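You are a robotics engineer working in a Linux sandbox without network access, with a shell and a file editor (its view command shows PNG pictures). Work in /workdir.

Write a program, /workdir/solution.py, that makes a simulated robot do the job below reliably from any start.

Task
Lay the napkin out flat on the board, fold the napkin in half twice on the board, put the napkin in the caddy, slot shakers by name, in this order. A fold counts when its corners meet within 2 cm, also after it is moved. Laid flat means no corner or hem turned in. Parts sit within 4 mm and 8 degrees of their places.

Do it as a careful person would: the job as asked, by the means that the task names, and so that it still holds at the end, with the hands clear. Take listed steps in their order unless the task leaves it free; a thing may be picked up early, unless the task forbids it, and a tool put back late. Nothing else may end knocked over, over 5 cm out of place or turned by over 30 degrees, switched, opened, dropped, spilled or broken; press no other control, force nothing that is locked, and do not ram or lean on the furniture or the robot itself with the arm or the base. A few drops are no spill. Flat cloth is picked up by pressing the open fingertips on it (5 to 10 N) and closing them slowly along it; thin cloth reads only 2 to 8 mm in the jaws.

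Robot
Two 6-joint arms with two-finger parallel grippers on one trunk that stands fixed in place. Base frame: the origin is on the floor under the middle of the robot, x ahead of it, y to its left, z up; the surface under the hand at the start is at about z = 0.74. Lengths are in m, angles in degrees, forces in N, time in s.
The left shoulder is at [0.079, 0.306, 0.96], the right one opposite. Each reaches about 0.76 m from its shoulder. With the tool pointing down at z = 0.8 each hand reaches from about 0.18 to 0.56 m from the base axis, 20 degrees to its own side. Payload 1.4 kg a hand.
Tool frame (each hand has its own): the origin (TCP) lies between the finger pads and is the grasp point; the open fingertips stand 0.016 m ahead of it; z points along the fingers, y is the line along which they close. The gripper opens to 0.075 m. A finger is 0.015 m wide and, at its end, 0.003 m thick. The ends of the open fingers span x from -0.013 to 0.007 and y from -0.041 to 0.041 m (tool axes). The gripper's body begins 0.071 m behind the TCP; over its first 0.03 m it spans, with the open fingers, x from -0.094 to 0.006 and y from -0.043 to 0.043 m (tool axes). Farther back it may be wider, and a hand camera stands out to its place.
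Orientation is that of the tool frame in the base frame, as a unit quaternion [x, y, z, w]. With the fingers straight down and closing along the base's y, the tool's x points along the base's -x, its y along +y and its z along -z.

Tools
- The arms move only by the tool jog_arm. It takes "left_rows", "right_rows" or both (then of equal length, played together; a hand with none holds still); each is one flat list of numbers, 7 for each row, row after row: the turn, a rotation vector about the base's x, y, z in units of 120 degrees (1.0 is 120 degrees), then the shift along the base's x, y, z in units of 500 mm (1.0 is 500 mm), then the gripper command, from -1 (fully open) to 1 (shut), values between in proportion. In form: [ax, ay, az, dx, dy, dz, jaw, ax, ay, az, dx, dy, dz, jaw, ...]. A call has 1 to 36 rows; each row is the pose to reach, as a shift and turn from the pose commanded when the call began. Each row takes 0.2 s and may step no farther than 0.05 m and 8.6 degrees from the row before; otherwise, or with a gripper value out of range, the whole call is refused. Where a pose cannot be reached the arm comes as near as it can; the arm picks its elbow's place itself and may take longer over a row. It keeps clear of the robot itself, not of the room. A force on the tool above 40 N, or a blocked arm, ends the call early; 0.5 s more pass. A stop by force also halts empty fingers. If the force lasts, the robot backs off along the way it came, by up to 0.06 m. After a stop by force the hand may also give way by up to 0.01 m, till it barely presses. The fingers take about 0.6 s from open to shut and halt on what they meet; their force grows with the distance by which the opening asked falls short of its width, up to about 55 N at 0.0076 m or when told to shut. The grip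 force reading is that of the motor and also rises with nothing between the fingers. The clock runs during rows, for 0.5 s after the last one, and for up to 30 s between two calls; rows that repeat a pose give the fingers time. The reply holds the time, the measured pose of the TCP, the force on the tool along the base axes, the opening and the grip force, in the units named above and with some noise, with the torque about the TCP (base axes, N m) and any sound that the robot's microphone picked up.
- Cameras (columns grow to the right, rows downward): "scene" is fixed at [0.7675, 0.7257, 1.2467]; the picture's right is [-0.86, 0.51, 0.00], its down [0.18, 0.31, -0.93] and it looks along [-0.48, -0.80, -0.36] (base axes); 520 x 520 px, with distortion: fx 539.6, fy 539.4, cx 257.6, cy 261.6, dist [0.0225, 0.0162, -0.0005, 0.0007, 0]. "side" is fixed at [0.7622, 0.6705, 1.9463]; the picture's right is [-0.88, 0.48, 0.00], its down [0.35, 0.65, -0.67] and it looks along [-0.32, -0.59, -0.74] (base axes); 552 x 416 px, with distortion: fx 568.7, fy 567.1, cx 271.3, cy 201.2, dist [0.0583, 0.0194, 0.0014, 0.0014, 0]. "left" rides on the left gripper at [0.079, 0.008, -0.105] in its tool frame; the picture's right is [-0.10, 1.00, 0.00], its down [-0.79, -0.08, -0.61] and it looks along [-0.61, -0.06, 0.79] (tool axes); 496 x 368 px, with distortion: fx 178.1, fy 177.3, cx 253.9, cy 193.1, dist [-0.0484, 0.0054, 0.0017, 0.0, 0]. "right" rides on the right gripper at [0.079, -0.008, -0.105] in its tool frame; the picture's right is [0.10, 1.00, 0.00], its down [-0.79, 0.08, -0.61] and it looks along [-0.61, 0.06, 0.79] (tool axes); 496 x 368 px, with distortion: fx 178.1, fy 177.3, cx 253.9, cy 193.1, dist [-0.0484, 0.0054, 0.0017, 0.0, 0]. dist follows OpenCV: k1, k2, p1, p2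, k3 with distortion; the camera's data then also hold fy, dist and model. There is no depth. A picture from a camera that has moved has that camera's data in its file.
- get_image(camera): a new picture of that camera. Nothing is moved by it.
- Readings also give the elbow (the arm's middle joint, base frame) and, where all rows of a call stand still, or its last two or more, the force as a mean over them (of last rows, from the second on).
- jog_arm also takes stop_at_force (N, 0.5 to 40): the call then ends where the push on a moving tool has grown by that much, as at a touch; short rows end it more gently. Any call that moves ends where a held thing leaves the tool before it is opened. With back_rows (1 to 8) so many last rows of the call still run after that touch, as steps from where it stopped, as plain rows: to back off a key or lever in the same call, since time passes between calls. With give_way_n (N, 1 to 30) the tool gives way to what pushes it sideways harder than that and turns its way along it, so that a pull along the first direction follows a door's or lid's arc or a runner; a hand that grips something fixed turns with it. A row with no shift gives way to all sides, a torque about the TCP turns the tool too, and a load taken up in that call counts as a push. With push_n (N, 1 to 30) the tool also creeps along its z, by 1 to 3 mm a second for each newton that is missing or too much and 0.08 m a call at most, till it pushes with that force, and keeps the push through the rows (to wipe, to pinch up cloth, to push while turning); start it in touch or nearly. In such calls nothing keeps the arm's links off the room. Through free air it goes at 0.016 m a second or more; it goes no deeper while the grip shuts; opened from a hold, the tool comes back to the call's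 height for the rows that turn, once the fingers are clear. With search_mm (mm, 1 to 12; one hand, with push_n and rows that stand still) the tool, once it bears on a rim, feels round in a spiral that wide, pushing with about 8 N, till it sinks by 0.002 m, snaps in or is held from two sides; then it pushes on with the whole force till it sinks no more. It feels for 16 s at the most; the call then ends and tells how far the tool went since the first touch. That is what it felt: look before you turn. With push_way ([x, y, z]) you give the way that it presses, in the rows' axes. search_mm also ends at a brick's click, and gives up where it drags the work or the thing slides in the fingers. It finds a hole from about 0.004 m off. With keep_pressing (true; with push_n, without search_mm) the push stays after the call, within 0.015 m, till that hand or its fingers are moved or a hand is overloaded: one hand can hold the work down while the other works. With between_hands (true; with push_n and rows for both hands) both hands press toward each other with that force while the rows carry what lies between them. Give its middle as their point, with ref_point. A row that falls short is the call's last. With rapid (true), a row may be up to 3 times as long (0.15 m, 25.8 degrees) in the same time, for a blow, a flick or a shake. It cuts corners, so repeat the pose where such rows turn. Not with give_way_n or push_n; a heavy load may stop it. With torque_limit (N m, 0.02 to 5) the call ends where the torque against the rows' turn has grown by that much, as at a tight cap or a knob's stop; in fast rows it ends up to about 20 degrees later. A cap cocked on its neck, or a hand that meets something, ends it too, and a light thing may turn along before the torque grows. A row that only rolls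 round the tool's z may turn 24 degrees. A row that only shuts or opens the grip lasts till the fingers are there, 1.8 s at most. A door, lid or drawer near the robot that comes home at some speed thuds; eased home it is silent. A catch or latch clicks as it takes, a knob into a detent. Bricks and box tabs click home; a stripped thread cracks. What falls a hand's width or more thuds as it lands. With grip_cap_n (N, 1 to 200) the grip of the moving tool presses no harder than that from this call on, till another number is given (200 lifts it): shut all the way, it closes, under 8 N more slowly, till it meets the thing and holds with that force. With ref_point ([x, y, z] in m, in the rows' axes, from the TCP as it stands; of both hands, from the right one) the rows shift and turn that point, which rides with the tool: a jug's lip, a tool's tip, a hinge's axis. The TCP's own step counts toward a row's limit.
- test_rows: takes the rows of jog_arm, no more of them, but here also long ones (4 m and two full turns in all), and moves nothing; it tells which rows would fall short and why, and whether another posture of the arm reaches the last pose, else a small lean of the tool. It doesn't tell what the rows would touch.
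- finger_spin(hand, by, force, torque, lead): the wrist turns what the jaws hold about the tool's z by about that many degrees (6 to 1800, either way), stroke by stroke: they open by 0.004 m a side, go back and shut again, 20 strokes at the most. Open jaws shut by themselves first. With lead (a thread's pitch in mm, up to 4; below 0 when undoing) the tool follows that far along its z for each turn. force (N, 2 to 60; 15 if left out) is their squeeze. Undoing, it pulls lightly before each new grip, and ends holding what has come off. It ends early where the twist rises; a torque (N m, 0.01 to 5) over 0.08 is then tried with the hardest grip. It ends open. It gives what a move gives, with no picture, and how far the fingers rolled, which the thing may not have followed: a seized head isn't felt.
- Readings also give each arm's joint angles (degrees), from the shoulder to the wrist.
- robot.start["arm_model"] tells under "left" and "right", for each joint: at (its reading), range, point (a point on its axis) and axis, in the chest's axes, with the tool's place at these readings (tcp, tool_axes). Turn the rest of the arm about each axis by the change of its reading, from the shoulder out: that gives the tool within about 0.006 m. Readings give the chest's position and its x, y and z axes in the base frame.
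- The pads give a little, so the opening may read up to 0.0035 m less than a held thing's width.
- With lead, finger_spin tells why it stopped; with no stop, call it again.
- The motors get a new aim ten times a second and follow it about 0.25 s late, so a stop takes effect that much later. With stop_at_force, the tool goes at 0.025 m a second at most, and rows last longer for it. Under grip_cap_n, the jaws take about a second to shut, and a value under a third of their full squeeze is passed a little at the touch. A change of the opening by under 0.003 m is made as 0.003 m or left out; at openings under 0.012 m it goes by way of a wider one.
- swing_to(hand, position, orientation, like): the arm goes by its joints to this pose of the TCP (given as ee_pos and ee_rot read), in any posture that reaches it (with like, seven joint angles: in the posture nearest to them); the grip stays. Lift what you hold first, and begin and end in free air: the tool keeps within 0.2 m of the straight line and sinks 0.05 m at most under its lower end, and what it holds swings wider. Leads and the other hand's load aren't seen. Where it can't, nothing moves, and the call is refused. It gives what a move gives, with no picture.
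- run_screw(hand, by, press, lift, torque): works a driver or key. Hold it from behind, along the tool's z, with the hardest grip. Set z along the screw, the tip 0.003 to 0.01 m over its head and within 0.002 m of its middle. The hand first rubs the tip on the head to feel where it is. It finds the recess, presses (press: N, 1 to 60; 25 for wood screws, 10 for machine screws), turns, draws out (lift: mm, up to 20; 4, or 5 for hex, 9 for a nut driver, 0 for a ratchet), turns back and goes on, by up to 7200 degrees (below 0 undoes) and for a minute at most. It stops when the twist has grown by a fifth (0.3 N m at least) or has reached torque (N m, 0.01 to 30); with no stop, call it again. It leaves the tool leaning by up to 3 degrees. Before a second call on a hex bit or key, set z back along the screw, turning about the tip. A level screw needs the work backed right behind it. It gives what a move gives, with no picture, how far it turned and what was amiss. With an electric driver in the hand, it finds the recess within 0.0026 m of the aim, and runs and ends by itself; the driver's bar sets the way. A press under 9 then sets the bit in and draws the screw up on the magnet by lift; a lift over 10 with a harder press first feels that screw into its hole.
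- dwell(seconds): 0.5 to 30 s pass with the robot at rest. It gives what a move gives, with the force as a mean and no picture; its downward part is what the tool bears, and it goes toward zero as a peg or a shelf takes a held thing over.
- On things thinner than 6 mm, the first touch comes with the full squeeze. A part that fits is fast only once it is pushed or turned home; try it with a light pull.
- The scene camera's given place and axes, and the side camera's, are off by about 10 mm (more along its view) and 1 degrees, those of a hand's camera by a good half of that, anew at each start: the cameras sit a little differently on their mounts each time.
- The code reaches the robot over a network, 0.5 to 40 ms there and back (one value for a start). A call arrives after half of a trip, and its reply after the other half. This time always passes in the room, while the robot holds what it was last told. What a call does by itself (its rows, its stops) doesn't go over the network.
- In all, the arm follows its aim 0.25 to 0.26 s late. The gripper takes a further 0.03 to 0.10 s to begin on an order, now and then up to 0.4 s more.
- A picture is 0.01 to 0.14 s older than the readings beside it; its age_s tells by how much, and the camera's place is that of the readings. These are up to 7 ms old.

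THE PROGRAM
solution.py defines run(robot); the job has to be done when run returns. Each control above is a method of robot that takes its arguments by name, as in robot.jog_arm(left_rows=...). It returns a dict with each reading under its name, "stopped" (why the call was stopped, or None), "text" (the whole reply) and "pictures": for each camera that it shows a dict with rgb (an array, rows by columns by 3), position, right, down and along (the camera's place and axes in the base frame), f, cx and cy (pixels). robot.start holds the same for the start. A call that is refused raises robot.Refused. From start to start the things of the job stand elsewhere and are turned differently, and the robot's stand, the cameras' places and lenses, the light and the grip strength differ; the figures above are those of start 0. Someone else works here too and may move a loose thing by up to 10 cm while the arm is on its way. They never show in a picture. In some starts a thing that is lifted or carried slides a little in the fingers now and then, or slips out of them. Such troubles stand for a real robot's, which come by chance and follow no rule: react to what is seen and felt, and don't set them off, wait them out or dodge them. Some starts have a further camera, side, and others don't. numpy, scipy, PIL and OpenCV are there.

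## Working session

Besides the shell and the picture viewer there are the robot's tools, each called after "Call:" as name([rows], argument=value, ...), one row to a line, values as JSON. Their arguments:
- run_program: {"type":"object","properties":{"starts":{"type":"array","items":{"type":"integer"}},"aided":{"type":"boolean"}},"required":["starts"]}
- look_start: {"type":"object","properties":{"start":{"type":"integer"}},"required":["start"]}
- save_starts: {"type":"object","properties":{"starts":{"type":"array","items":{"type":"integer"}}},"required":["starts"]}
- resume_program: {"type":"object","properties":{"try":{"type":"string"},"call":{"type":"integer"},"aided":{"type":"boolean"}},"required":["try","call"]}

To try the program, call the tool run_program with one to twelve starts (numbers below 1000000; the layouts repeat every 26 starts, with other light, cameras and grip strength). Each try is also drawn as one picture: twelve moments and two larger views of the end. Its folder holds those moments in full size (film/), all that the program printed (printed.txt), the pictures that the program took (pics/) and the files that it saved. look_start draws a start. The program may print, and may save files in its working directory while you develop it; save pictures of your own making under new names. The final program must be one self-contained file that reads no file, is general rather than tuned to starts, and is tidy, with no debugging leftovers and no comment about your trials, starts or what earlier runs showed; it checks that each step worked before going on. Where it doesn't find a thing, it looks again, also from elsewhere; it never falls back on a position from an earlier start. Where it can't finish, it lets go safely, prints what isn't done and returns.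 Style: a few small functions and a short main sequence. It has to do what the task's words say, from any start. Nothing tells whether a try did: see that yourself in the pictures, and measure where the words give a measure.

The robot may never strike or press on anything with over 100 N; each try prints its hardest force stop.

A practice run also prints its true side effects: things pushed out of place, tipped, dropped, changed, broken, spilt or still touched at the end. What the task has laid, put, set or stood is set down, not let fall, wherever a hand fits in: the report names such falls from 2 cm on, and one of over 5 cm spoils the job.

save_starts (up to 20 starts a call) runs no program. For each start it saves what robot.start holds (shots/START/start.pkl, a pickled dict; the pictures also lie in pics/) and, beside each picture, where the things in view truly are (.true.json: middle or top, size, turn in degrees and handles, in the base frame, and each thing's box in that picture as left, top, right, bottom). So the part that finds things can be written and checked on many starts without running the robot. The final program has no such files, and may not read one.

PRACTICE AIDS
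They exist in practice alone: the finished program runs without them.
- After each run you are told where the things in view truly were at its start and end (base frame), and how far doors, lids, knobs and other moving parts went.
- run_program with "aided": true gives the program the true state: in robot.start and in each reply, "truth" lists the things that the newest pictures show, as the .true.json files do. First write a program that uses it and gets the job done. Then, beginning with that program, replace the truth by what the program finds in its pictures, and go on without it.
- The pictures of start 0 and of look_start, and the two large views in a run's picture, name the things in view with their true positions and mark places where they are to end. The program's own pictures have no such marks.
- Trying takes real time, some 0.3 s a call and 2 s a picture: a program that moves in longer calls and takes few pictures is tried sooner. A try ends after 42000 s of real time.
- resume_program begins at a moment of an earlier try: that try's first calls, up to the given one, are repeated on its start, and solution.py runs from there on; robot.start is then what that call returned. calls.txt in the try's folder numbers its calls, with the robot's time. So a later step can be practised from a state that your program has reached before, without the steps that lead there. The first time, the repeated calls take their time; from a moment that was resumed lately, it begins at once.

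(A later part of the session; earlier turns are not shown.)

```bash
cd /workdir; cat parts/40_rig.py parts/90_main.py parts/30_world.py
```

```text
# ---------------------------------------------------------------- moving and looking

MOST_ROWS = 36


def twist_between(A, B):
    return np.r_[B[:3, 3] - A[:3, 3], rotvec_of(B[:3, :3] @ A[:3, :3].T)]


def rows_of(steps):
    """Each hand's steps of (shift and turn, opening) in the units of the robot's rows."""
    return {hand + "_rows": [float(value) for twist, opening in hand_steps for value in
                             (*np.degrees(twist[3:]) / 120, *twist[:3] / 0.5, 1 - 2 * min(opening / FULL_OPENING, 1))]
            for hand, hand_steps in steps.items()}


def other(hand):
    return HANDS[hand == "left"]


def side_of(hand):
    return 1 if hand == "left" else -1


class Rig:
    """The robot, commanded and read in true poses."""

    def __init__(self, robot):
        self.robot, self.reading = robot, robot.start
        self.world = World(robot.start)
        self.openings = {hand: robot.start[hand + "_finger_gap"] for hand in HANDS}
        self.loads = {}                             # points round what a hand holds, in its tool axes
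        self.aims = {}                              # the pose, as read, that each hand was last sent to
        self.busy = set()                           # hands that hold cloth
        self.handled = None                         # the name of the shaker that was gripped last
        self.whites = {name: white_of(View(picture)) for name, picture in robot.start["pictures"].items()}

    def joints(self, hand):
        return np.radians(self.reading[hand + "_joint angles"])[Arm.JOINTS]

    def read_pose(self, hand):
        return pose(self.reading[hand + "_ee_pos"], Rotation.from_quat(self.reading[hand + "_ee_rot"]).as_matrix())

    def tool(self, hand):
        return self.world.correction(hand, self.joints(hand)) @ self.read_pose(hand)

    def tip(self, hand):
        return apply(self.tool(hand), TIP)

    def gap(self, hand):
        return self.reading[hand + "_finger_gap"]

    def bearing(self, hand, point):
        return heading_of(np.subtract(point[:2], self.world.arms[hand].base[:2]))

    def distance(self, hand, point):
        return np.linalg.norm(np.subtract(point[:2], self.world.arms[hand].base[:2]))

    def as_read(self, hand, target):
        """The reading that belongs to a true pose."""
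        return np.linalg.inv(self.world.correction(hand, self.world.arms[hand].solve(target)[0])) @ target

    def reaches(self, hand, target):
        return self.world.arms[hand].solve(self.as_read(hand, target), 0.06)[1] < 0.001

    def eased(self, hand, target):
        """The pose, leaned about the fingertips by as little as brings it within reach and clear of the arm's base."""
        tip = apply(target, TIP)
        outward = direction(self.bearing(hand, tip))
        axis, crowding = np.cross(outward, UP), min((0.21 - self.distance(hand, tip)) / 0.05, 1)
        if crowding > 0 and tip[2] < 0.92:
            return leaned(target, -axis * max(np.radians(24) * crowding + np.arcsin(target[:3, 2] @ outward), 0))
        poses = (leaned(target, axis * lean) for lean in np.radians(np.arange(0, 85, 3)))
        return next((T for T in poses if self.reaches(hand, T)), target)

    def allows(self, hand, target):
        """Whether the hand can take this pose without leaning."""
        return self.reaches(hand, target) and np.allclose(self.eased(hand, target), target)

    def jog(self, steps, **options):
        """Plays rows of (shift and turn, opening) for each hand; returns why they ended early, if they did."""
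        self.openings.update({hand: hand_steps[-1][1] for hand, hand_steps in steps.items()})
        self.reading = self.robot.jog_arm(**rows_of(steps), **options)
        return self.reading["stopped"]

    def outset(self, hand, taut):
        """The pose from which a move is reckoned: it makes up for what the last one fell short by, but not along taut cloth."""
        T = self.read_pose(hand)
        return T if taut is None else shifted(T, taut * (taut @ (self.aims[hand] - T)[:3, 3]))

    def route(self, paths, speed, taut):
        """Each hand's poses, as read, at the outset and after each row of the way through its path."""
        paths = {hand: [self.outset(hand, taut)] +
                 [self.as_read(hand, self.eased(hand, T)) for T in np.reshape(path, (-1, 4, 4))] for hand, path in paths.items()}
        poses = {hand: path[:1] for hand, path in paths.items()}
        for k in range(1, len(next(iter(paths.values())))):
            legs = {hand: path[k - 1:k + 1] for hand, path in paths.items()}
            count = max(max(np.linalg.norm(twist_between(A, B)[:3]) / (0.2 * speed),
                            np.linalg.norm(twist_between(A, B)[3:]) / 0.135) for A, B in legs.values())
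            for hand, (A, B) in legs.items():
                poses[hand] += [nudged(A, share * twist_between(A, B)) for share in np.linspace(0, 1, int(count) + 2)[1:]]
        return poses

    def steps_along(self, route):
        return {hand: [(twist_between(poses[0], T), self.openings[hand]) for T in poses[1:]] for hand, poses in route.items()}

    def go(self, paths, speed=0.2, taut=None, **options):
        """Moves the hands together through their poses; returns why the move was stopped, if it was."""
        route = self.route(paths, speed, taut)
        for first in range(0, len(next(iter(route.values()))) - 1, MOST_ROWS):
            part = {hand: poses[first:first + MOST_ROWS + 1] for hand, poses in route.items()}
            self.aims.update({hand: poses[-1] for hand, poses in part.items()})
            if self.jog(self.steps_along(part), **options):
                return self.reading["stopped"]
            if "out of reach" in self.reading["text"] and any(
                    np.linalg.norm((self.read_pose(hand) - poses[-1])[:3, 3]) > 0.02 for hand, poses in part.items()):
                return "out of reach"
        return None

    def have_room(self, paths, taut=None):
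        """Whether the arms can follow these paths without meeting the robot or each other."""
        route = self.route(paths, 0.2, taut)
        kept = np.unique(np.linspace(0, len(next(iter(route.values()))) - 1, MOST_ROWS + 1).round().astype(int))
        route = {hand: [poses[k] for k in kept] for hand, poses in route.items()}
        return "would meet" not in self.robot.test_rows(**rows_of(self.steps_along(route)))["text"]

    def settle(self, targets, tolerance=0.0015, tries=3):
        """Takes out what the joints' friction leaves of a move."""
        for _ in range(tries):
            off = {hand: T for hand, T in targets.items() if np.linalg.norm((self.tool(hand) - T)[:3, 3]) > tolerance}
            if not off or self.go(off):
                break

    def grip(self, openings, rows=1, wait=0, **options):
        """Changes the openings evenly over so many rows, with the hands at rest."""
        steps = {hand: [(np.zeros(6), value) for value in
                        np.r_[[self.openings[hand]] * wait, np.linspace(self.openings[hand], opening, rows + 1)[1:]]]
                 for hand, opening in openings.items()}
        return self.jog(steps, **options)

    def rise(self, hands, height, speed=0.15):
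        """Lifts the fingertips of these hands straight up to this height; returns why that was stopped, if it was."""
        for slack in (0.005, 0.011, 0.011):
            low = {hand: height - self.tip(hand)[2] for hand in hands if self.tip(hand)[2] < height - slack}
            stopped = low and self.go({hand: shifted(self.tool(hand), step * UP) for hand, step in low.items()}, speed)
            if stopped or not low:
                break
        return stopped

    def rest_pose(self, hand):
        heading = 45 * side_of(hand)
        return tool_pose(at_height(self.world.arms[hand].base + 0.3 * direction(heading), 0.97), heading)

    def ways(self, targets, height=CLEAR_Z):
        """Paths to these poses above all that stands on the table; a free hand without one makes way."""
        paths = {}
        for hand in HANDS:
            if hand not in self.busy:
                T = targets.get(hand, self.rest_pose(hand))
                above = self.eased(hand, shifted(T, max(height - apply(T, TIP)[2], 0) * UP))
                paths[hand] = [self.halfway(hand, above), above, T]
        return paths

    def travel(self, targets, height=CLEAR_Z):
        self.rise([hand for hand in HANDS if hand not in self.busy], height)
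        return self.go(self.ways(targets, height))

    def halfway(self, hand, target):
        """The pose halfway to the target, with the wrist turned the way that its joints allow."""
        arm = self.world.arms[hand]
        R = arm.chain((self.joints(hand) + arm.solve(target)[0]) / 2)[0][:3, :3]
        return pose((self.tip(hand) + apply(target, TIP)) / 2 - R @ TIP, R)

    def nearer(self, point):
        return min(HANDS, key=lambda hand: self.distance(hand, point))

    def view_of(self, name, picture):
        view = View(picture)
        view.rgb /= self.whites[name]
        return view

    def picture(self, hand, margin):
        """A picture from a hand's camera, posed as far as the arm's errors are known."""
        view = self.view_of(hand, self.robot.get_image(camera=hand)["pictures"][hand])
        view.given_pose, view.tool_in_camera = view.pose, np.linalg.inv(view.pose) @ self.read_pose(hand)
        view.pose = view.pose @ self.world.mount(hand)
        view.hide_gripper(self.read_pose(hand), self.gap(hand), margin)
        if hand in self.loads:
            view.hide(apply(self.read_pose(hand), self.loads[hand]), 8)
        view.pose = self.world.correction(hand, self.joints(hand)) @ view.pose
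        return view

    def look(self, hand, rough=False):
        """A picture from a hand's camera, with its true pose."""
        view = self.picture(hand, 10 if rough else 3)
        view.edge_counts = self.world.register(hand, view, self.joints(hand), rough)
        view.tool = view.pose @ np.linalg.inv(self.world.mount(hand)) @ view.tool_in_camera
        return view

    def viewing_pose(self, hand, point, height, heading):
        """A pose from which the hand's camera sees the point well clear of the fingers."""
        for tilt in range(0, 50, 5):
            for z in (height, height - 0.03):
                T = tool_pose(at_height(point, z), heading, tilt, held=np.zeros(3))
                ray, camera = T[:3, :3] @ unit([-0.25, 0, 0.97]), apply(T, CAMERA_PLACE)
                T = shifted(T, point - camera - ray * (point[2] - camera[2]) / ray[2])
                T = shifted(T, max(PLATFORM_EDGE[0] + 0.02 - apply(T, CAMERA_PLACE)[0], 0) * AHEAD)
                if self.reaches(hand, T):
                    return T
        return T

    def look_at(self, hand, point, height, heading, rough=False):
        self.travel({hand: self.viewing_pose(hand, point, height, heading)})
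        return self.look(hand, rough)


def board_top(rig):
    return shifted(rig.world.frame("board"), BOARD_SIZE[2] * UP)


def compartment(rig):
    return rig.world.frame("caddy") @ pose(COMPARTMENT_MIDDLE)


def place_roughly(rig, views):
    """Finds the board under the napkin and the caddy beside it; returns whether both were found."""
    napkin = find_checks(views)
    board = None if napkin is None else find_rectangle(views, is_board, BOARD_SIZE, napkin, 0.15)
    caddy = None if board is None else find_rectangle(views, is_caddy, CADDY_SIZE, board, 0.55)
    if caddy is not None:
        rig.world.reset("board", board)
        rig.world.reset("caddy", caddy)
    return caddy is not None


def calibrate(rig, hand):
    """Looks at the board from several poses. In the second, the dark fingertips stand out against the board."""
    seen, fingers_known = [rig.look(hand, rough=True)], False
    middle = board_top(rig)[:3, 3]
    bearing = rig.bearing(hand, middle)
    for short, height, heading in ((0.11, 0.93, bearing), (0.03, 0.93, bearing / 2 - 35), (0.03, 0.95, bearing / 2 + 35)):
        heading = np.clip(heading, bearing - 45, bearing + 45)
        seen.append(rig.look_at(hand, middle - short * direction(bearing), height, heading, rough=not fingers_known))
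        fingers_known = fingers_known or rig.world.register_fingers(hand, seen[0], np.max([view.rgb.max(2) for view in seen], axis=0))


def survey(rig):
    """Finds board and caddy, and calibrates both arms on them."""
    views = [rig.view_of(name, picture) for name, picture in rig.robot.start["pictures"].items()]
    for aim in ((0.42, 0.2), (0.42, -0.2), (0.42, 0.45), (0.42, -0.5), None):
        if place_roughly(rig, views):
            break
        if aim is None:
            raise Unfinished("board and caddy are not to be seen")
        hand = rig.nearer(aim)
        rig.travel({hand: rig.viewing_pose(hand, at_height(aim, BOARD_Z), 1.0, 0)})
        views.append(rig.picture(hand, 10))
    first = rig.nearer(board_top(rig)[:3, 3])
    for hand in (first, other(first)):
        middle = board_top(rig)[:3, 3]
        rig.travel({hand: rig.viewing_pose(hand, middle, 1.0, 0.7 * rig.bearing(hand, middle))})
        if hand == first:
            place_roughly(rig, [rig.picture(hand, 10)] + views[:1])
        calibrate(rig, hand)


# ---------------------------------------------------------------- the job

def clear_hands(rig):
    """Opens the hands and takes them away from everything."""
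    rig.grip(dict.fromkeys(HANDS, 0.045), rows=3)
    rig.busy.clear()
    rig.travel({})


def run(robot):
    rig = Rig(robot)
    steps = ["lay the napkin flat and fold it", "fold it again", "put it in the caddy", "slot the shakers"]
    try:
        survey(rig)
        side = 1 if board_top(rig)[1, 3] > 0.02 else -1
        strip = fold_once(rig, side)
        steps.pop(0)
        napkin = fold_again(rig, strip, side)
        steps.pop(0)
        put_in_caddy(rig, napkin, side)
        steps.pop(0)
        slot_shakers(rig)
    except (Unfinished, robot.Refused) as trouble:
        print(f"Stopped because {trouble}. Not done: {'; '.join(steps)}.")
    clear_hands(rig)


# ---------------------------------------------------------------- calibration

class World:
    """Estimates the arms' errors and the poses of board and caddy together, from the hands' pictures."""

    PARTS = {"left": slice(0, 20), "right": slice(20, 40), "board": slice(40, 43), "caddy": slice(43, 46)}
    BOXES = {"board": (BOARD_SIZE, is_board), "caddy": (CADDY_SIZE, is_caddy)}
    PLAY = np.r_[[0.001] * 3, [0.003] * 3]          # what the joints' play adds to one picture
    LOST = np.array([0.025, 0.025, 0.06])

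    def __init__(self, start):
        self.arms = {hand: Arm(start["arm_model"][hand], start["chest position"]) for hand in HANDS}
        self.state = np.zeros(46)
        self.covariance = np.diag(np.r_[Arm.ERROR_SPREAD, Arm.ERROR_SPREAD, self.LOST, self.LOST] ** 2)

    def reset(self, name, xy):
        part = self.PARTS[name]
        self.state[part] = [xy[0], xy[1], 0]
        self.covariance[part, :] = self.covariance[:, part] = 0
        self.covariance[part, part] = np.diag(self.LOST ** 2)

    def loosen(self):
        """Allows for board and caddy having slid a little."""
        self.covariance[40:, 40:] += np.diag(np.tile([0.003, 0.003, 0.008], 2) ** 2)

    def frame(self, name, state=None):
        """The frame of the board or caddy, at the middle of its underside."""
        x, y, yaw = (self.state if state is None else state)[self.PARTS[name]]
        return pose([x, y, TABLE_Z], turn(yaw * UP))

    def correction(self, hand, q, state=None):
        return self.arms[hand].correction(q, (self.state if state is None else state)[self.PARTS[hand]])

    def mount(self, hand, state=None):
        """The true camera in the frame of the camera as given."""
        errors = (self.state if state is None else state)[self.PARTS[hand]]
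        return pose(errors[14:17], turn(errors[17:20]))

    def update(self, measure, parts, rounds):
        """An iterated Kalman update. `measure(state, round)` gives a residual function of the state and the play."""
        prior = np.r_[self.state, np.zeros(6)]
        information = np.zeros((52, 52))
        information[:46, :46] = np.linalg.inv(self.covariance)
        information[46:, 46:] = np.diag(self.PLAY ** -2.0)
        active = np.r_[tuple(self.PARTS[part] for part in parts) + (slice(46, 52),)]
        state, total = prior.copy(), information
        for scale in rounds:
            residual = measure(state, scale)
            for _ in range(3):
                error = residual(state)
                jacobian = np.zeros((len(error), 52))
                for k in active:
                    jacobian[:, k] = (residual(state + 1e-5 * np.eye(52)[k]) - error) / 1e-5
                weighted = jacobian.T / (1 + (error / scale) ** 2)
                total = information + weighted @ jacobian
                state -= np.linalg.solve(total, weighted @ error + information @ (state - prior))
        self.state, self.covariance = state[:46], np.linalg.inv(total)[:46, :46]
        return state

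    def register(self, hand, view, q, rough=False):
        """Fits a hand's picture to the outlines of board and caddy; returns how many edge points of each were found and in view."""
        given, counts = view.given_pose, {}

        def camera(state):
            return nudged(self.correction(hand, q, state) @ given @ self.mount(hand, state), state[46:])

        def measure(state, scale):
            view.pose, edges = camera(state), {}
            for name, (size, belongs) in self.BOXES.items():
                T = self.frame(name, state)
                points, outward, along = box_outline(size, apply(np.linalg.inv(T), view.place))
                reach = round(6 * (scale if rough or name == "board" else min(scale, 1.5)))
                found, uv, normal = find_edges(view, apply(T, points), outward @ T[:3, :3].T, along @ T[:3, :3].T, belongs, reach)
                edges[name] = points[found], uv, normal
                counts[name] = found.sum(), view.colours(apply(T, points))[1].sum()

            def residual(state):
                T = camera(state)
                return np.concatenate([((view.project(apply(self.frame(name, state), points), T) - uv) * normal).sum(1)
                                       for name, (points, uv, normal) in edges.items()])
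            return residual

        view.pose = camera(self.update(measure, (hand, "board", "caddy"), (5, 3, 1.5, 0.5) if rough else (4, 1.5, 0.5)))
        return counts

    def register_fingers(self, hand, view, brightness):
        """Fits the camera's mount to where it sees the open fingertips; returns whether it saw both."""
        points = apply(view.tool_in_camera, [FINGER_POINT * [1, -1, 1], FINGER_POINT])
        seen = [find_fingertip(brightness, uv) for uv in view.project(points, self.mount(hand))]
        if any(tip is None for tip in seen) or abs(np.diff(seen - view.project(points, np.eye(4)), axis=0)[0, 1]) > 4:
            return False
        self.update(lambda *_: lambda state: 2 * (view.project(points, self.mount(hand, state)) - seen).ravel(),
                    (hand,), (100,))
        return True
```

```bash
cd /workdir; cat parts/80_shakers.py; cat exp/r9.py exp/r8.py
```

```text
# ---------------------------------------------------------------- handling the shakers

GRIP_DEPTH = 0.012                                 # how far below its top a shaker is held
SHAKER_GRIP = 35
CARRY_Z = 0.9
# Where a shaker is tried in its slot, ahead of the hand and to its left, till it sinks in.
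TRIALS = np.array([[1, 0, 0], [5, 0, 0], [-3, 0, 0], [1, 3.5, 0], [1, -3.5, 0]]) / 1000


def grip_poses(rig, hand, top, tilt, offsets):
    """Those poses for holding a standing shaker that the hand can take; `offsets` turn it from facing straight out."""
    poses = (tool_pose(top - GRIP_DEPTH * UP, rig.bearing(hand, top) + offset, tilt, held=np.zeros(3)) for offset in offsets)
    return [T for T in poses if all(rig.reaches(hand, shifted(T, z * UP)) for z in (0.04, 0)) and rig.allows(hand, T)]


def least_tilt(rig, hand, tops, most=54):
    """The least tilt with which the hand can hold a shaker at all these places; close to its base it leans inward."""
    distances = [rig.distance(hand, top) for top in tops]
    if min(distances) < 0.215:
        tilts, offsets = range(0, -31, -6), (0, 105, -105)
    else:
        tilts, offsets = range(3 * max(int((max(distances) - 0.52) / 0.012), 0), most + 1, 3), (0,)
    return next((tilt for tilt in tilts if all(grip_poses(rig, hand, top, tilt, offsets) for top in tops)), None)


def roomiest_grip(rig, hand, top, tilt, neighbours):
    """The pose for holding a shaker that keeps the fingers off its neighbours, or None."""
    def room(T):
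        fingers = apply(T, [[-0.004, -0.032, 0], [-0.004, 0.032, 0]])
        return min([0.036] + [np.linalg.norm((finger - beside)[:2]) for finger in fingers for beside in neighbours])
    return max(grip_poses(rig, hand, top, tilt, sorted(range(-105, 106, 15), key=abs)), key=room, default=None)


def holds_shaker(rig, hand):
    return 0.03 < rig.gap(hand) < 0.04


def clamp(rig, hand):
    """Shuts the hand; returns whether it holds a shaker, and takes it away again if not."""
    rig.grip({hand: 0.0}, grip_cap_n=SHAKER_GRIP)
    rig.grip({hand: 0.0}, rows=3)
    if not holds_shaker(rig, hand):
        release(rig, hand, 0.058)
    return holds_shaker(rig, hand)


def release(rig, hand, opening=0.044):
    rig.loads.pop(hand, None)
    rig.grip({hand: opening})
    rig.grip({hand: opening}, rows=2)
    rig.rise([hand], CLEAR_Z, 0.08)


def note_load(rig, hand, shaker):
    """Notes where the held shaker is in the hand; the jaws have centred it between them."""
    top = apply(np.linalg.inv(rig.tool(hand)), shaker.top) * [1, 0, 1]
    axis = unit(shaker.axis @ rig.tool(hand)[:3, :3] * [1, 0, 1])
    ring = [SHAKER_RADIUS * (np.cos(a) * LEFT + np.sin(a) * np.cross(axis, LEFT)) for a in np.arange(8) * np.pi / 4]
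    rig.loads[hand], rig.handled = np.r_[top - SHAKER_HEIGHT * axis + ring, top + ring], shaker.names[0]


def take_standing(rig, hand, shaker, target):
    """Looks closely at a standing shaker and grips it; returns it with its name, or None if it is not in the hand."""
    above = shifted(target, 0.055 * UP)
    aside = 0.08 * above[:3, 1] * np.sign(above[:3, 1] @ (AHEAD / 2 - shaker.top))
    rig.openings[hand] = 0.058
    rig.travel({hand: shifted(above, aside + 0.02 * UP)})
    views = [rig.look(hand)]
    rig.go({hand: above})
    views.append(rig.look(hand))
    top = cap_by_parallax(views, shaker.top)
    if top is None:
        return None
    names = names_for(views, top, shaker.names)[:1]
    top += (rig.tool(hand) - views[1].tool)[:3, 3]
    target = shifted(target, top - shaker.top)
    if rig.go({hand: shifted(target, 0.035 * UP)}, 0.1) or rig.go({hand: target}, 0.08):
        return None
    rig.settle({hand: target}, 0.001)
    shaker = Shaker(top, UP, names)
    if not clamp(rig, hand):
        return None
    note_load(rig, hand, shaker)
    return shaker


def take_lying(rig, hand, shaker, target):
    """Lets the open fingers down on both sides of a lying shaker and shuts them; returns whether it is in the hand."""
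    above = {hand: shifted(target, 0.04 * UP)}
    rig.openings[hand] = 0.06
    if rig.travel(above):
        return False
    rig.settle(above, 0.002)
    rig.grip({hand: 0.06}, rows=16, **pressing(3)); probe_shaker(rig, hand, "down")
    if not clamp(rig, hand):
        return False
    note_load(rig, hand, shaker); probe_shaker(rig, hand, "clamped")
    return True


def held_foot(rig, hand, tool):
    return apply(tool, rig.loads[hand][:8].mean(0))


def carry(rig, hand, target, height):
    """Carries the held shaker to this pose but for a little height; returns whether it got there."""
    if not holds_shaker(rig, hand) or rig.rise([hand], CARRY_Z):
        return False
    return not (rig.travel({hand: shifted(target, (height + 0.02) * UP)}, CARRY_Z) or
                rig.go({hand: shifted(target, height * UP)}, 0.08)) and holds_shaker(rig, hand)


def set_down(rig, hand, target):
    """Puts the held shaker on the board; returns whether it stayed in the hand so far."""
    for _ in range(3):
        if carry(rig, hand, target, 0.01):
            break
    held = holds_shaker(rig, hand); probe_shaker(rig, hand, "over")
    if held:
        rig.grip({hand: 0.0}, rows=8, **pressing(3))
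    release(rig, hand); probe_shaker(rig, hand, "set")
    return held


def centre_over(rig, hand, foot):
    """Steers the held shaker over this point of the caddy by sight, only ever downward; returns whether nothing stopped it."""
    for step, height in enumerate((0.04, 0.034, 0.031, 0.031, 0.031, 0.031)):
        seen = held_foot(rig, hand, rig.look(hand).tool)
        miss = apply(rig.world.frame("caddy"), foot + height * UP) - seen; aligned(rig, hand, miss)
        if step >= 2 and np.linalg.norm(miss[:2]) < 0.0011:
            break
        gain = 0.9 if np.linalg.norm(miss[:2]) > 0.004 else 0.65
        if rig.go({hand: [shifted(rig.tool(hand), np.r_[gain * miss[:2], 0.8 * min(miss[2], 0)])] * 3}, 0.05):
            return False
    return True


def insert(rig, hand, target, foot):
    """Brings the held shaker over its slot and lets it sink in; returns whether it is seated."""
    def height():
        return held_foot(rig, hand, rig.tool(hand))[2] - TABLE_Z - foot[2]

    if not carry(rig, hand, target, 0.05):
        return False
    for trial in TRIALS @ yawed(heading_of(-target[:3, 0])).T:
        if not centre_over(rig, hand, foot + trial):
            break
        rig.grip({hand: 0.0}, rows=13, **pressing(4)); pressed(rig, hand, height())
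        if 0.005 < height() < 0.019:
            rig.grip({hand: 0.0}, rows=8, **pressing(5)); pressed(rig, hand, height())
        if height() < 0.016:
            return holds_shaker(rig, hand)
        rig.go({hand: shifted(rig.tool(hand), 0.022 * UP)}, 0.08)
    return False


def relay_top(rig):
    """The place on the board where one hand leaves a shaker for the other."""
    return onto_board(rig, (0.38, 0), 0.06) + SHAKER_HEIGHT * UP


def plan_grip(rig, top, goal, neighbours):
    """The hand, tilt and pose for taking a standing shaker to its slot, or else to the board."""
    most = 54 if not neighbours and all_on_board(rig, [at_height(top, BOARD_Z)], 0) else 27
    plans = [(hand, place, most) for place, nearest in ((goal, goal), (relay_top(rig), top))
             for hand in sorted(HANDS, key=lambda hand: rig.distance(hand, nearest))]
    for hand, place, most in plans + [(rig.nearer(top), relay_top(rig), 54)]:
        tilt = least_tilt(rig, hand, [top, place], most)
        target = None if tilt is None else roomiest_grip(rig, hand, top, tilt, neighbours)
        if target is not None and rig.have_room(rig.ways({hand: target})):
            return hand, tilt, target
        if target is not None: log("  no room", hand, tilt)
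    return None, None, None


def move_standing(rig, shaker, neighbours, slots):
    """Takes a standing shaker to its slot, or to the board if no hand reaches both; returns it as it is left."""
    hand, tilt, grip = plan_grip(rig, shaker.top, slot_top(rig, slots[shaker.names[0]]), neighbours)
    shaker = hand and take_standing(rig, hand, shaker, grip); taken(rig, hand, tilt, shaker and shaker.names[0])
    if not shaker:
        return None
    foot, grip = slots[shaker.names[0]], rig.tool(hand)
    goal = slot_top(rig, foot)
    target = roomiest_grip(rig, hand, goal, tilt, [goal + 0.049 * LEFT, goal - 0.049 * LEFT])
    if target is not None and insert(rig, hand, target, foot):
        release(rig, hand)
        return shaker._replace(top=slot_top(rig, foot))
    target = roomiest_grip(rig, hand, relay_top(rig), tilt, neighbours)
    if target is not None:
        shaker, grip = shaker._replace(top=relay_top(rig)), target
    return shaker if set_down(rig, hand, grip) else None


def uprighting(rig, shaker):
    """The hand that can stand up a shaker lying on the board, with its poses for gripping it and for setting it down."""
    held = at_height(shaker.top - 0.018 * shaker.axis, BOARD_Z)
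    grip = tool_pose(held + SHAKER_RADIUS * UP, heading_of(shaker.axis), -35, held=np.zeros(3))
    low_parts = [held - 0.03 * shaker.axis, held, held + 0.1 * shaker.axis]
    if all_on_board(rig, low_parts, 0.015) and low_parts[2][0] > 0.26:
        for hand in sorted(HANDS, key=lambda hand: rig.distance(hand, held)):
            if all(rig.reaches(hand, shifted(grip, z * UP)) for z in (0, 0.05)):
                target = roomiest_grip(rig, hand, relay_top(rig) - 0.006 * UP, 55, [])
                if target is not None:
                    return hand, grip, target
    return None


def lay_ready(rig, shaker):
    """Takes a lying shaker to the board and lays it so that a hand can stand it up; returns it as it is left."""
    middle = middle_of(shaker)
    hand = rig.nearer(middle)
    bearing = rig.bearing(hand, middle)
    grip = rig.eased(hand, tool_pose(middle, bearing + wrap(heading_of(shaker.axis) - bearing, 180), held=np.zeros(3)))
    for y in (0, -0.06, 0.06):
        place = onto_board(rig, onto_board(rig, (0.37, 0), 0.08) + y * LEFT, 0.08) + SHAKER_RADIUS * UP
        for heading in range(-165, 181, 15):
            laid = shaker._replace(top=place + SHAKER_HEIGHT / 2 * direction(heading), axis=direction(heading))
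            target = pose(place, yawed(heading - heading_of(shaker.axis))) @ shifted(grip, -middle)
            if abs(wrap(heading_of(-target[:3, 0]) - rig.bearing(hand, place))) < 105 and all(
                    uprighting(rig, laid._replace(axis=direction(heading + play))) for play in (-10, 10)):
                target = rig.eased(hand, target); log("lay", hand, y, heading, round(np.degrees(np.arccos(-target[2, 2]))))
                return laid if take_lying(rig, hand, shaker, grip) and set_down(rig, hand, target) else None
    return None


def move_lying(rig, shaker):
    """Stands a lying shaker up, or lays it ready for that; returns it as it is left."""
    shaker = see_lying(rig, shaker)
    plan = shaker and uprighting(rig, shaker)
    if not plan:
        return shaker and lay_ready(rig, shaker)
    hand, grip, target = plan; log("upright", hand)
    stood = take_lying(rig, hand, shaker, grip) and set_down(rig, hand, target)
    return Shaker(relay_top(rig), UP, shaker.names) if stood else None


def bring_home(rig, shaker, neighbours, slots):
    """Moves a shaker on till it is in its slot; returns its name, or None if it went astray."""
    for _ in range(6):
        shaker = move_standing(rig, shaker, neighbours, slots) if shaker.axis[2] else move_lying(rig, shaker)
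        if not shaker:
            break
        if np.linalg.norm(shaker.top - slot_top(rig, slots[shaker.names[0]])) < 0.01:
            return shaker.names[0]
        neighbours = []
    return None


def slot_shakers(rig):
    slots, waiting, astray = read_labels(rig), list(NAMES), []
    for _ in range(7):
        found, astray = find_shakers(rig, slots, waiting, astray), []; log("found", [(mm(s.top), s.axis[2]) for s in found])
        for k, shaker in enumerate(found):
            shaker = shaker._replace(names=[name for name in shaker.names if name in waiting])
            name = shaker.names and bring_home(rig, shaker, [beside.top for beside in found[k + 1:]], slots)
            waiting = [other for other in waiting if other != name]
            if not name:
                astray = [at_height(min(map(rig.tip, HANDS), key=UP.dot), BOARD_Z)]; log("astray", mm(astray[0]))
                if all_on_board(rig, astray, -0.02):
                    break
        if not found or not waiting:
            waiting = unslotted(rig, slots); log("unslotted", waiting)
            if not found or not waiting:
                break
    if waiting:
        raise Unfinished("not in their slots: " + ", ".join(waiting))
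def clock(): log("clock", time.strftime("%H:%M:%S"), round(time.process_time()))
MINUTES = 98
def experiment(robot):
    log("V"); WALL[0] = time.time() + MINUTES * 60; CAP[0] = 520; clock()
    rig = Rig(robot); survey(rig); RIG[:] = [rig]; log("mounts", rig.world.state[14:17] * 1000, np.degrees(rig.world.state[17:20]), rig.world.state[34:37] * 1000, np.degrees(rig.world.state[37:40]))
    side = 1 if board_top(rig)[1, 3] > 0.02 else -1; log("side", side)
    n = fold_once(rig, side); clock(); CAP[0] = 640
    n = fold_again(rig, n, side); clock(); CAP[0] = 1200
    TAG[0] = "carry"; put_in_caddy(rig, n, side)
    log("in caddy", mm(apply(np.linalg.inv(compartment(rig)), truth_now(rig)))); clock()
    TAG[0] = "shakers"; stage(rig, "shakers", slot_shakers); clear_hands(rig); clock(); result(rig, "end")
def probe_shaker(*a): pass
def clock(): log("clock", time.strftime("%H:%M:%S"), round(time.process_time()))
def experiment(robot):
    log("V")
    CAP[0] = 340; WALL[0] = time.time() + 50 * 60; clock()
    rig = Rig(robot); survey(rig); RIG[:] = [rig]
    side = 1 if board_top(rig)[1, 3] > 0.02 else -1; log("side", side)
    n = fold_once(rig, side); clock(); CAP[0] = 400
    try: n = fold_again(rig, n, side)
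    finally: clock()
```

```bash
cd /workdir; ls runs | tail -14; for s in 3377 3356 3366; do echo == $s; tail -n 25 runs/125_start$s/log.txt | cut -c1-220; done
```

```text
124_start3342
124_start3350
125_start3354
125_start3355
125_start3356
125_start3357
125_start3359
125_start3360
125_start3363
125_start3366
125_start3367
125_start3368
125_start3373
125_start3377
== 3377
[360 444s] =square [[-68, 5, 1], [-78, 81, 15], [-101, 59, 14], [-76, 22, 2]] pairs [[8, -17, -1], [23, 22, 1]] spread 78 open 0.28 top 31
[360 444s] clock 02:14:47 37
[360 444s] closed 60 truly 54
[374 467s] @swivel z[ 1 14 13  2] open 0.28 err [103   2 151 162] A0.26 [178 150 141 153] a[ 97  92  97 110]
[374 467s] checkpoint
[375 467s] =swivelled [[-81, 121, 1], [-18, 77, 14], [-18, 110, 13], [-62, 115, 2]] pairs [[-19, 6, -1], [0, -33, 1]] spread 78 open 0.28 top 28
[375 467s] closed -74 truly -81
[377 470s] few edges {'board': (46, 57), 'caddy': (10, 40)}
[390 486s] rock [[-8, 19, 14, -6, -11, -5, -3], [10, 12, 10, 12, 11, 11, 11]]
[390 486s] pick True [('r', 't2', [-3, -3], 0.0032)]
[391 486s] #heldC [[-78, 115, 1], [-16, 71, 14], [-17, 104, 13], [-59, 109, 2]] tips [[-74, 769, 208], [-30, -51, 21]] [0.0297, 0.0032]
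[393 493s] #carried [[-79, -265, -15], [-19, -307, -4], [-21, -278, -2], [-62, -271, -12]] tips [[-74, 769, 208], [-34, -441, 5]] [0.0297, 0.0032]
[399 500s] Traceback (most recent call last):
  File "solution.py", line 1969, in run
    try: experiment(SPY[0])
         ~~~~~~~~~~^^^^^^^^
  File "solution.py", line 2105, in experiment
    TAG[0] = "carry"; put_in_caddy(rig, n, side)
                      ~~~~~~~~~~~~^^^^^^^^^^^^^^
  File "solution.py", line 1415, in put_in_caddy
    napkin = see_napkin_at_caddy(rig); result(rig, "caddy")
  File "solution.py", line 849, in see_napkin_at_caddy
    raise Unfinished("the folded napkin is not to be seen")
<run_path>.Unfinished: the folded napkin is not to be seen

== 3356
[519 640s] few edges {'board': (108, 109), 'caddy': (4, 32)}
[519 640s]   cap [-4.  4. 12.] 0.838
[526 648s] taken right 27 cheese 0.0343 [ -5.3  -0.  -11.2]
[526 648s] checkpoint
[531 653s]   miss [  0.5  -1.6 -12. ] true ('che', [132, 96, 97], 3) gap 0.0343
[533 655s] few edges {'board': (45, 58), 'caddy': (11, 42)}
[533 655s]   miss [-2.4 -0.2 -8.2] true ('che', [135, 95, 87], 3) gap 0.0343
[535 656s] few edges {'board': (46, 58), 'caddy': (8, 42)}
[535 656s]   miss [-0.2  0.3 -0.6] true ('che', [133, 94, 77], 3) gap 0.0343
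[537 660s]   pressed 2.7 true ('che', [135, 96, 48], 4) F [0.0, 0.0, 0.5]
[544 667s] unslotted ['garlic']
[546 671s] few edges {'board': (106, 122), 'caddy': (2, 36)}
[548 673s]   lying garlic 0.55 None
[552 681s] few edges {'board': (66, 81), 'caddy': (14, 80)}
[552 681s]   lying garlic 0.55 None
[556 690s]   lying garlic 0.55 None
[560 698s]   lying garlic 0.55 None
[562 703s] few edges {'board': (8, 40), 'caddy': (62, 132)}
[564 705s] few edges {'board': (5, 20), 'caddy': (19, 65)}
[564 705s]   lying garlic 0.55 None
[564 705s] found []
[568 713s] unslotted ['garlic']
[568 713s] UNFINISHED shakers not in their slots: garlic
[570 718s] clock 02:21:59 86
[571 718s] =end [[-44, -230, -8], [-81, -247, -13], [-75, -257, -14], [-36, -230, -14]] pairs [[-8, 0, 6], [-6, 10, 1]] spread 48 open 0.27 top 12
== 3366
[500 632s]   lying garlic 0.55 None
[500 632s]   lying fennel 0.55 None
[504 643s]   lying garlic 0.55 None
[504 643s]   lying fennel 0.78 ([667, -683, 768], -20)
[504 643s] found [([703, -696, 768], np.float64(0.0))]
[506 650s]   lying fennel 0.80 ([672, -690, 763], -30)
[506 650s] lay right 0 -75 60
[517 668s] astray [653, -679, 762]
[521 672s]   lying garlic 0.55 ([713, -563, 768], 180)
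[521 672s]   lying fennel 0.71 ([677, -675, 768], 0)
[521 672s] found [([675, -563, 768], np.float64(0.0)), ([715, -675, 768], np.float64(0.0))]
[523 679s]   lying garlic 0.55 None
[523 679s] astray [614, -521, 762]
[525 682s]   lying fennel 0.77 ([676, -689, 763], -36)
[525 682s] lay right 0 -60 60
[536 699s] astray [661, -685, 762]
[541 704s]   lying garlic 0.55 None
[541 704s]   lying fennel 0.70 ([681, -673, 768], 0)
[541 704s] found [([719, -673, 768], np.float64(0.0))]
[543 712s]   lying fennel 0.79 ([674, -690, 763], -30)
[543 712s] lay right 0 -75 60
[554 729s] astray [653, -677, 762]
[554 729s] UNFINISHED shakers not in their slots: garlic, fennel
[556 734s] clock 02:24:08 112
[557 734s] =end [[-58, -269, -15], [-61, -294, -4], [-59, -272, -8], [-59, -276, -14]] pairs [[1, 3, -7], [-2, -18, 10]] spread 27 open 0.26 top 22
```

```bash
cd /workdir; cat parts/70_shaker_sight.py; cat tmp/stg.py tmp/rep.py
```

```text
# ---------------------------------------------------------------- seeing the shakers

SHAKER_RADIUS, SHAKER_HEIGHT = 0.018, 0.076
CAP_HEIGHTS = TABLE_Z + SHAKER_HEIGHT + np.array([0, 0.01, BOARD_SIZE[2]])      # on the table, the stand, the board
SLOT_FEET = np.array([[0.136, y, 0.006] for y in np.linspace(0.098, -0.098, 5)])    # in the caddy's frame
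NAME_TONES = {"cheese": (0.1, 0.6), "chili": (0.45, 0.03), "basil": (-0.25, 0.25), "garlic": (0, 0), "fennel": (-0.17, -0.27)}
NAMES = list(NAME_TONES)
Shaker = namedtuple("Shaker", "top axis names")    # the middle of its cap, the way from foot to cap, the names it may have


def name_misfits(view, points):
    """How far the colour at these points is from that of each name."""
    rgb, seen = view.colours(points)
    if seen.mean() < 0.5:
        return np.zeros(len(NAMES))
    return np.linalg.norm(np.array(list(NAME_TONES.values())) - np.median(tones(rgb[seen])[1:], axis=1), axis=1)


def body_misfits(view, top):
    """The same for the label of a standing shaker; a view from straight above counts for nothing."""
    eye = view.place - top
    points = [top + SHAKER_RADIUS * direction(heading_of(eye) + angle) - depth * UP
              for angle in range(-40, 41, 20) for depth in np.linspace(0.022, 0.048, 9)]
    return name_misfits(view, np.array(points)) * np.clip(np.linalg.norm(unit(eye)[:2]) - 0.2, 0, 0.3)


def names_for(views, top, names):
    """These names, the likeliest for a standing shaker first."""
    return sorted(names, key=dict(zip(NAMES, sum(body_misfits(view, top) for view in views))).get)


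def edge_field(light, step):
    """The direction of edges, as complex numbers of the doubled angle and of a size up to one."""
    slope = [ndimage.gaussian_filter(light, 0.0008 / step, order=order) / step for order in ((1, 0), (0, 1))]
    slope = slope[0] + 1j * slope[1]
    return slope ** 2 / (np.abs(slope) ** 2 + 30 ** 2)


def match_edges(field, pattern):
    pattern = pattern / np.abs(pattern).sum()
    return cv2.filter2D(field.real, -1, pattern.real) + cv2.filter2D(field.imag, -1, pattern.imag)


def cap_scores(view, grid, z):
    """How much each place looks like a cap: up to one for its seven holes, and up to one for its rim."""
    rgb, seen = grid.picture(view, z)
    light = np.log(rgb.mean(-1) + 8)
    spoke = Grid((0, 0), (0.04, 0.04), grid.step).xy @ [1, 1j]
    rim = match_edges(edge_field(light, grid.step), np.exp(2j * np.angle(spoke) - ((np.abs(spoke) - 0.0155) / 0.0014) ** 2))
    dots = ndimage.gaussian_filter(light, 0.0022 / grid.step) - ndimage.gaussian_filter(light, 0.0008 / grid.step)
    face, holes = np.abs(spoke) < 0.0125, 0
    for angle in range(0, 60, 6):
        places = np.r_[0, 0.0084 * np.exp(1j * np.radians(angle + np.arange(0, 360, 60)))]
        pattern = np.exp(-(np.abs(spoke[..., None] - places) / 0.0021) ** 2).sum(-1)
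        pattern = face * (pattern - pattern[face].mean())
        holes = np.maximum(holes, cv2.filter2D(dots, -1, pattern / np.linalg.norm(pattern)))
    return seen * (rim + holes / np.sqrt(cv2.filter2D(dots ** 2, -1, 1.0 * face) + 1e-3))


def cap_near(view, top, least):
    """The cap that a view shows close to this point, taken to be at the point's height."""
    grid = Grid(top, (0.1, 0.1), 0.0005)
    score = cap_scores(view, grid, top[2]) * (np.linalg.norm(grid.xy - top[:2], axis=-1) < 0.025)
    return at_height(grid.peak(score), top[2]) if score.max() > least else None


def caps_around(views, middle):
    """The rough places of all caps that these views show around a point."""
    grid, z, tops = Grid(middle, (0.6, 0.5), 0.001), CAP_HEIGHTS[1], []
    score = np.max([cap_scores(view, grid, z) for view in views], axis=0)
    while score.max() > 1.05:
        tops.append(at_height(grid.peak(score), z))
        score[np.linalg.norm(grid.xy - tops[-1][:2], axis=-1) < 0.03] = 0
    return tops


def cap_by_parallax(views, near):
    """The exact place of a cap from two views: its height is the one at which both agree."""
    pairs = [[cap_near(view, at_height(near, z), 0.7) for view in views] for z in CAP_HEIGHTS]
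    fits = [(np.linalg.norm(first - second), second) for first, second in pairs if first is not None and second is not None]
    apart, top = min(fits, key=lambda fit: fit[0], default=(np.inf, None))
    return top if apart < 0.006 else None


def likeness(rgb, name):
    """How well each colour fits the body of this shaker, up to one: that may be deeper than its label's, and white is bright."""
    value, *tone = tones(rgb)
    tone, own = np.dstack(tone), np.array(NAME_TONES[name])
    depth = np.clip(tone @ own / (own @ own + 1e-9), 0.9, 2.5)[..., None]
    fit = np.exp(-((tone - depth * own) ** 2).sum(-1) / 0.14 ** 2)
    return fit if own.any() else fit * np.minimum(value / np.percentile(value + 1, 80), 1) ** 2


def lying_scores(view, points, name):
    """How much each of these points, 2 mm apart, looks like the middle of this shaker lying along the first axis."""
    def mean(image, size, offset):
        return np.roll(ndimage.uniform_filter(image, size), np.negative(offset), (0, 1))

    rgb, seen = view.colours(points)
    light, alike = np.log(rgb + 8), likeness(rgb, name) * seen
    along, across = ((ndimage.gaussian_filter(light, (0.7, 0.7, 0), order=order) ** 2).mean(-1) for order in ((1, 0, 0), (0, 1, 0)))
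    edges = (across - along) / (across + along + 0.025 ** 2) * ndimage.binary_erosion(seen, iterations=3)
    sides, ends = ndimage.maximum_filter(edges, (1, 3)), ndimage.maximum_filter(-edges, (5, 1))
    metal = np.exp(-np.sum(np.square(tones(rgb)[1:]), axis=0) / 0.3 ** 2) * np.minimum(np.sqrt(across) / 0.1, 1) * (1 - 0.8 * alike)
    terms = [mean(alike, (27, 13), (-4, 0))] + [mean(sides, (33, 1), (0, k)) for k in (-10, 10)] + \
            [mean(ends, (1, 11), (k, 0)) for k in (-20, 20)] + [mean(metal, (5, 19), (16, 0))]
    return np.prod(np.maximum(terms, 1e-3) ** np.array([2, 1, 1, 0.5, 0.5, 1])[:, None, None], axis=0) ** (1 / 6)


def best_lying(views, middle, reach, name, step, avoided=()):
    """The shaker of this name as these views show it lying near a point, away from the avoided ones; or None."""
    grid, best, found = Grid((0, 0), (2 * reach + 0.1,) * 2, 0.002), 0.55, None
    for heading in np.arange(0, 360, step):
        points = apply(pose(middle, yawed(heading)), np.dstack([grid.xy, np.zeros(grid.shape)]))
        score = np.max([lying_scores(view, points, name) for view in views], axis=0) * (np.linalg.norm(grid.xy, axis=-1) < reach)
        for point in avoided:
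            score[np.linalg.norm((points - point)[..., :2], axis=-1) < 0.08] = 0
        if score.max() > best:
            best, axis = score.max(), direction(heading)
            found = Shaker(points[np.unravel_index(score.argmax(), grid.shape)] + SHAKER_HEIGHT / 2 * axis, axis, [name])
    log("  lying", name, "%.2f" % best, found and (mm(middle_of(found)), round(heading_of(found.axis))))
    return found


def middle_of(shaker):
    return shaker.top - SHAKER_HEIGHT / 2 * shaker.axis


def is_on_board(rig, shaker):
    return all_on_board(rig, [at_height(middle_of(shaker), BOARD_Z)], -0.01)


def see_lying(rig, shaker):
    """A lying shaker as a close look from above shows it."""
    middle = at_height(middle_of(shaker), (BOARD_Z if is_on_board(rig, shaker) else TABLE_Z + 0.005) + SHAKER_RADIUS)
    hand = rig.nearer(middle)
    rig.openings[hand] = 0.0
    return best_lying([rig.look_at(hand, middle, 0.91, rig.bearing(hand, middle))], middle, 0.07, shaker.names[0], 6)


def slot_top(rig, foot):
    return apply(rig.world.frame("caddy"), foot + SHAKER_HEIGHT * UP)


def look_at_slots(rig):
    middle = apply(rig.world.frame("caddy"), SLOT_FEET[2] + 0.04 * UP)
    hand = rig.nearer(middle)
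    rig.openings[hand] = 0.0
    return [rig.look_at(hand, middle + y * LEFT, 0.94, rig.bearing(hand, middle) / 2) for y in (0.04, -0.04)]


def read_labels(rig):
    """The foot of each name's slot, in the caddy's frame."""
    views, label = look_at_slots(rig), np.array([[x, y, 0.024] for x in (-0.042, -0.037, -0.032) for y in np.linspace(-0.018, 0.018, 13)])
    misfits = np.array([sum(name_misfits(view, apply(rig.world.frame("caddy"), foot + label)) for view in views) for foot in SLOT_FEET])
    if not misfits.any(1).all():
        raise Unfinished("the labels of the slots cannot be read")
    return {NAMES[name]: SLOT_FEET[slot] for slot, name in zip(*linear_sum_assignment(misfits))}


def unslotted(rig, slots):
    """The names whose shakers are not seen standing in their slots."""
    views = look_at_slots(rig)

    def is_slotted(name, top):
        caps = [cap_near(view, top, 1.0) for view in views]
        return any(cap is not None and np.linalg.norm(cap - top) < 0.008 for cap in caps) and names_for(views, top, NAMES)[0] == name
    return [name for name, foot in slots.items() if not is_slotted(name, slot_top(rig, foot))]


def search_views(rig, first):
    """Pairs of views of one part of the table after another, beginning with these."""
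    board, caddy = board_top(rig)[:3, 3], rig.world.frame("caddy")[:3, 3]
    away = unit((board - caddy) * LEFT)
    for middle in (*first, board + 0.32 * away, board, board + 0.5 * away, caddy, caddy - 0.25 * away):
        hand = rig.nearer(middle)
        rig.openings[hand] = 0.0
        points = [at_height([np.clip(middle[0], 0.36, 0.52) + x, middle[1]], 0.8) for x in (-0.13, 0.1)]
        yield middle, [rig.look_at(hand, point, 0.98, rig.bearing(hand, point) / 2) for point in points]


def find_shakers(rig, slots, waiting, first):
    """Shakers that are yet to be slotted: those on the board first, then the nearest."""
    for middle, views in search_views(rig, first):
        tops = caps_around(views, middle)
        filled = [slot_top(rig, foot) for name, foot in slots.items() if name not in waiting]
        found = [Shaker(top, UP, names_for(views, top, waiting)) for top in tops
                 if all(np.linalg.norm(top - done) > 0.025 for done in filled)]
        if rig.handled in waiting:                  # the board's colour shines on a label, so it is not read there
            found = [shaker._replace(names=[rig.handled]) if is_on_board(rig, shaker) else shaker for shaker in found]
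        if len(found) < len(waiting):
            standing = [shaker.names[0] for shaker in found]
            found += filter(None, [best_lying(views, at_height(middle, BOARD_Z + 0.006), 0.26, name, 20, tops)
                                   for name in waiting if name not in standing])
        if found:
            return sorted(found, key=lambda shaker: (not is_on_board(rig, shaker), rig.distance(rig.nearer(middle), shaker.top)))
    return []
import glob,re,sys,numpy as np
for r in sys.argv[1].split(','):
    for d in sorted(glob.glob('/workdir/runs/%s_*'%r)):
        L=open(d+'/log.txt').read().split('\n'); side=int(re.search(r'side (-?1)','\n'.join(L)).group(1)); o=[0,3,2,1] if side==-1 else [1,2,3,0]; M=np.array([1,-side,1]); on=False; out=[]
        for l in L:
            if '#freeE' in l: on=True; out=[]
            m=re.search(r'[#=](downA|pinned|smoothed|square) (\[\[.*?\]\])',l)
            if not(on and m): continue
            C=np.array(eval(m.group(2))); t=re.search(r'tips (\[\[.*?\]\])',l); f=lambda v:'%4d%4d%3d'%tuple(v*M)
            if m.group(1)=='downA': B=C[o[0]]*[1,1,0]
            out.append(m.group(1)[0]+(' tip'+f(np.array(eval(t.group(1)))[int(side<0)]-B) if m.group(1)=='pinned' else '')+' i'+f(C[o[2]]-B)+' o'+f(C[o[3]]-B)+(' b'+f(C[o[0]]-B)[:8]+f(C[o[1]]-B)[:8] if m.group(1)=='square' else ''))
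            if m.group(1)=='square': print(d[-4:],'%2d'%side,' | '.join(out[1:])); break
import sys,glob,cv2,numpy as np,re
# usage: rep.py run 'logregex' 'pat,pat' width rows_per_start(last n pictures) [starts]
run,rx,pats,w=sys.argv[1],sys.argv[2],sys.argv[3],int(sys.argv[4]); per=int(sys.argv[5]) if len(sys.argv)>5 else 1
ds=sorted((d for r in run.split(',') for d in glob.glob('/workdir/runs/%s_*'%r)),key=lambda d:(d.split('/')[-1][:3],int(d.split('start')[-1])))
if len(sys.argv)>6: ds=[d for d in ds if d.split('start')[-1] in sys.argv[6].split(',')]
rows=[]
for d in ds:
    s=d.split('start')[-1]
    if rx:
        for l in open(d+'/log.txt'):
            if re.search(rx,l): print(s,re.sub(r', ',',',l.rstrip().split('] ',1)[-1])[:210])
    ims=[]
    for p in pats.split(',') if pats else []:
        fs=sorted(glob.glob(d+'/s[0-9]*_'+p+'.png')); im=cv2.imread(fs[-1]) if fs else np.zeros((w,w,3),np.uint8)
        im=cv2.resize(im,(w,w),interpolation=cv2.INTER_AREA); cv2.putText(im,s+' '+p,(3,12),0,0.42,(0,255,255),1); ims.append(im)
    if ims: rows.append(np.hstack(ims))
if rows:
    while len(rows)%per: rows.append(rows[0]*0)
    cv2.imwrite('/workdir/tmp/m.png',np.vstack([np.hstack(rows[i:i+per]) for i in range(0,len(rows),per)]))
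```

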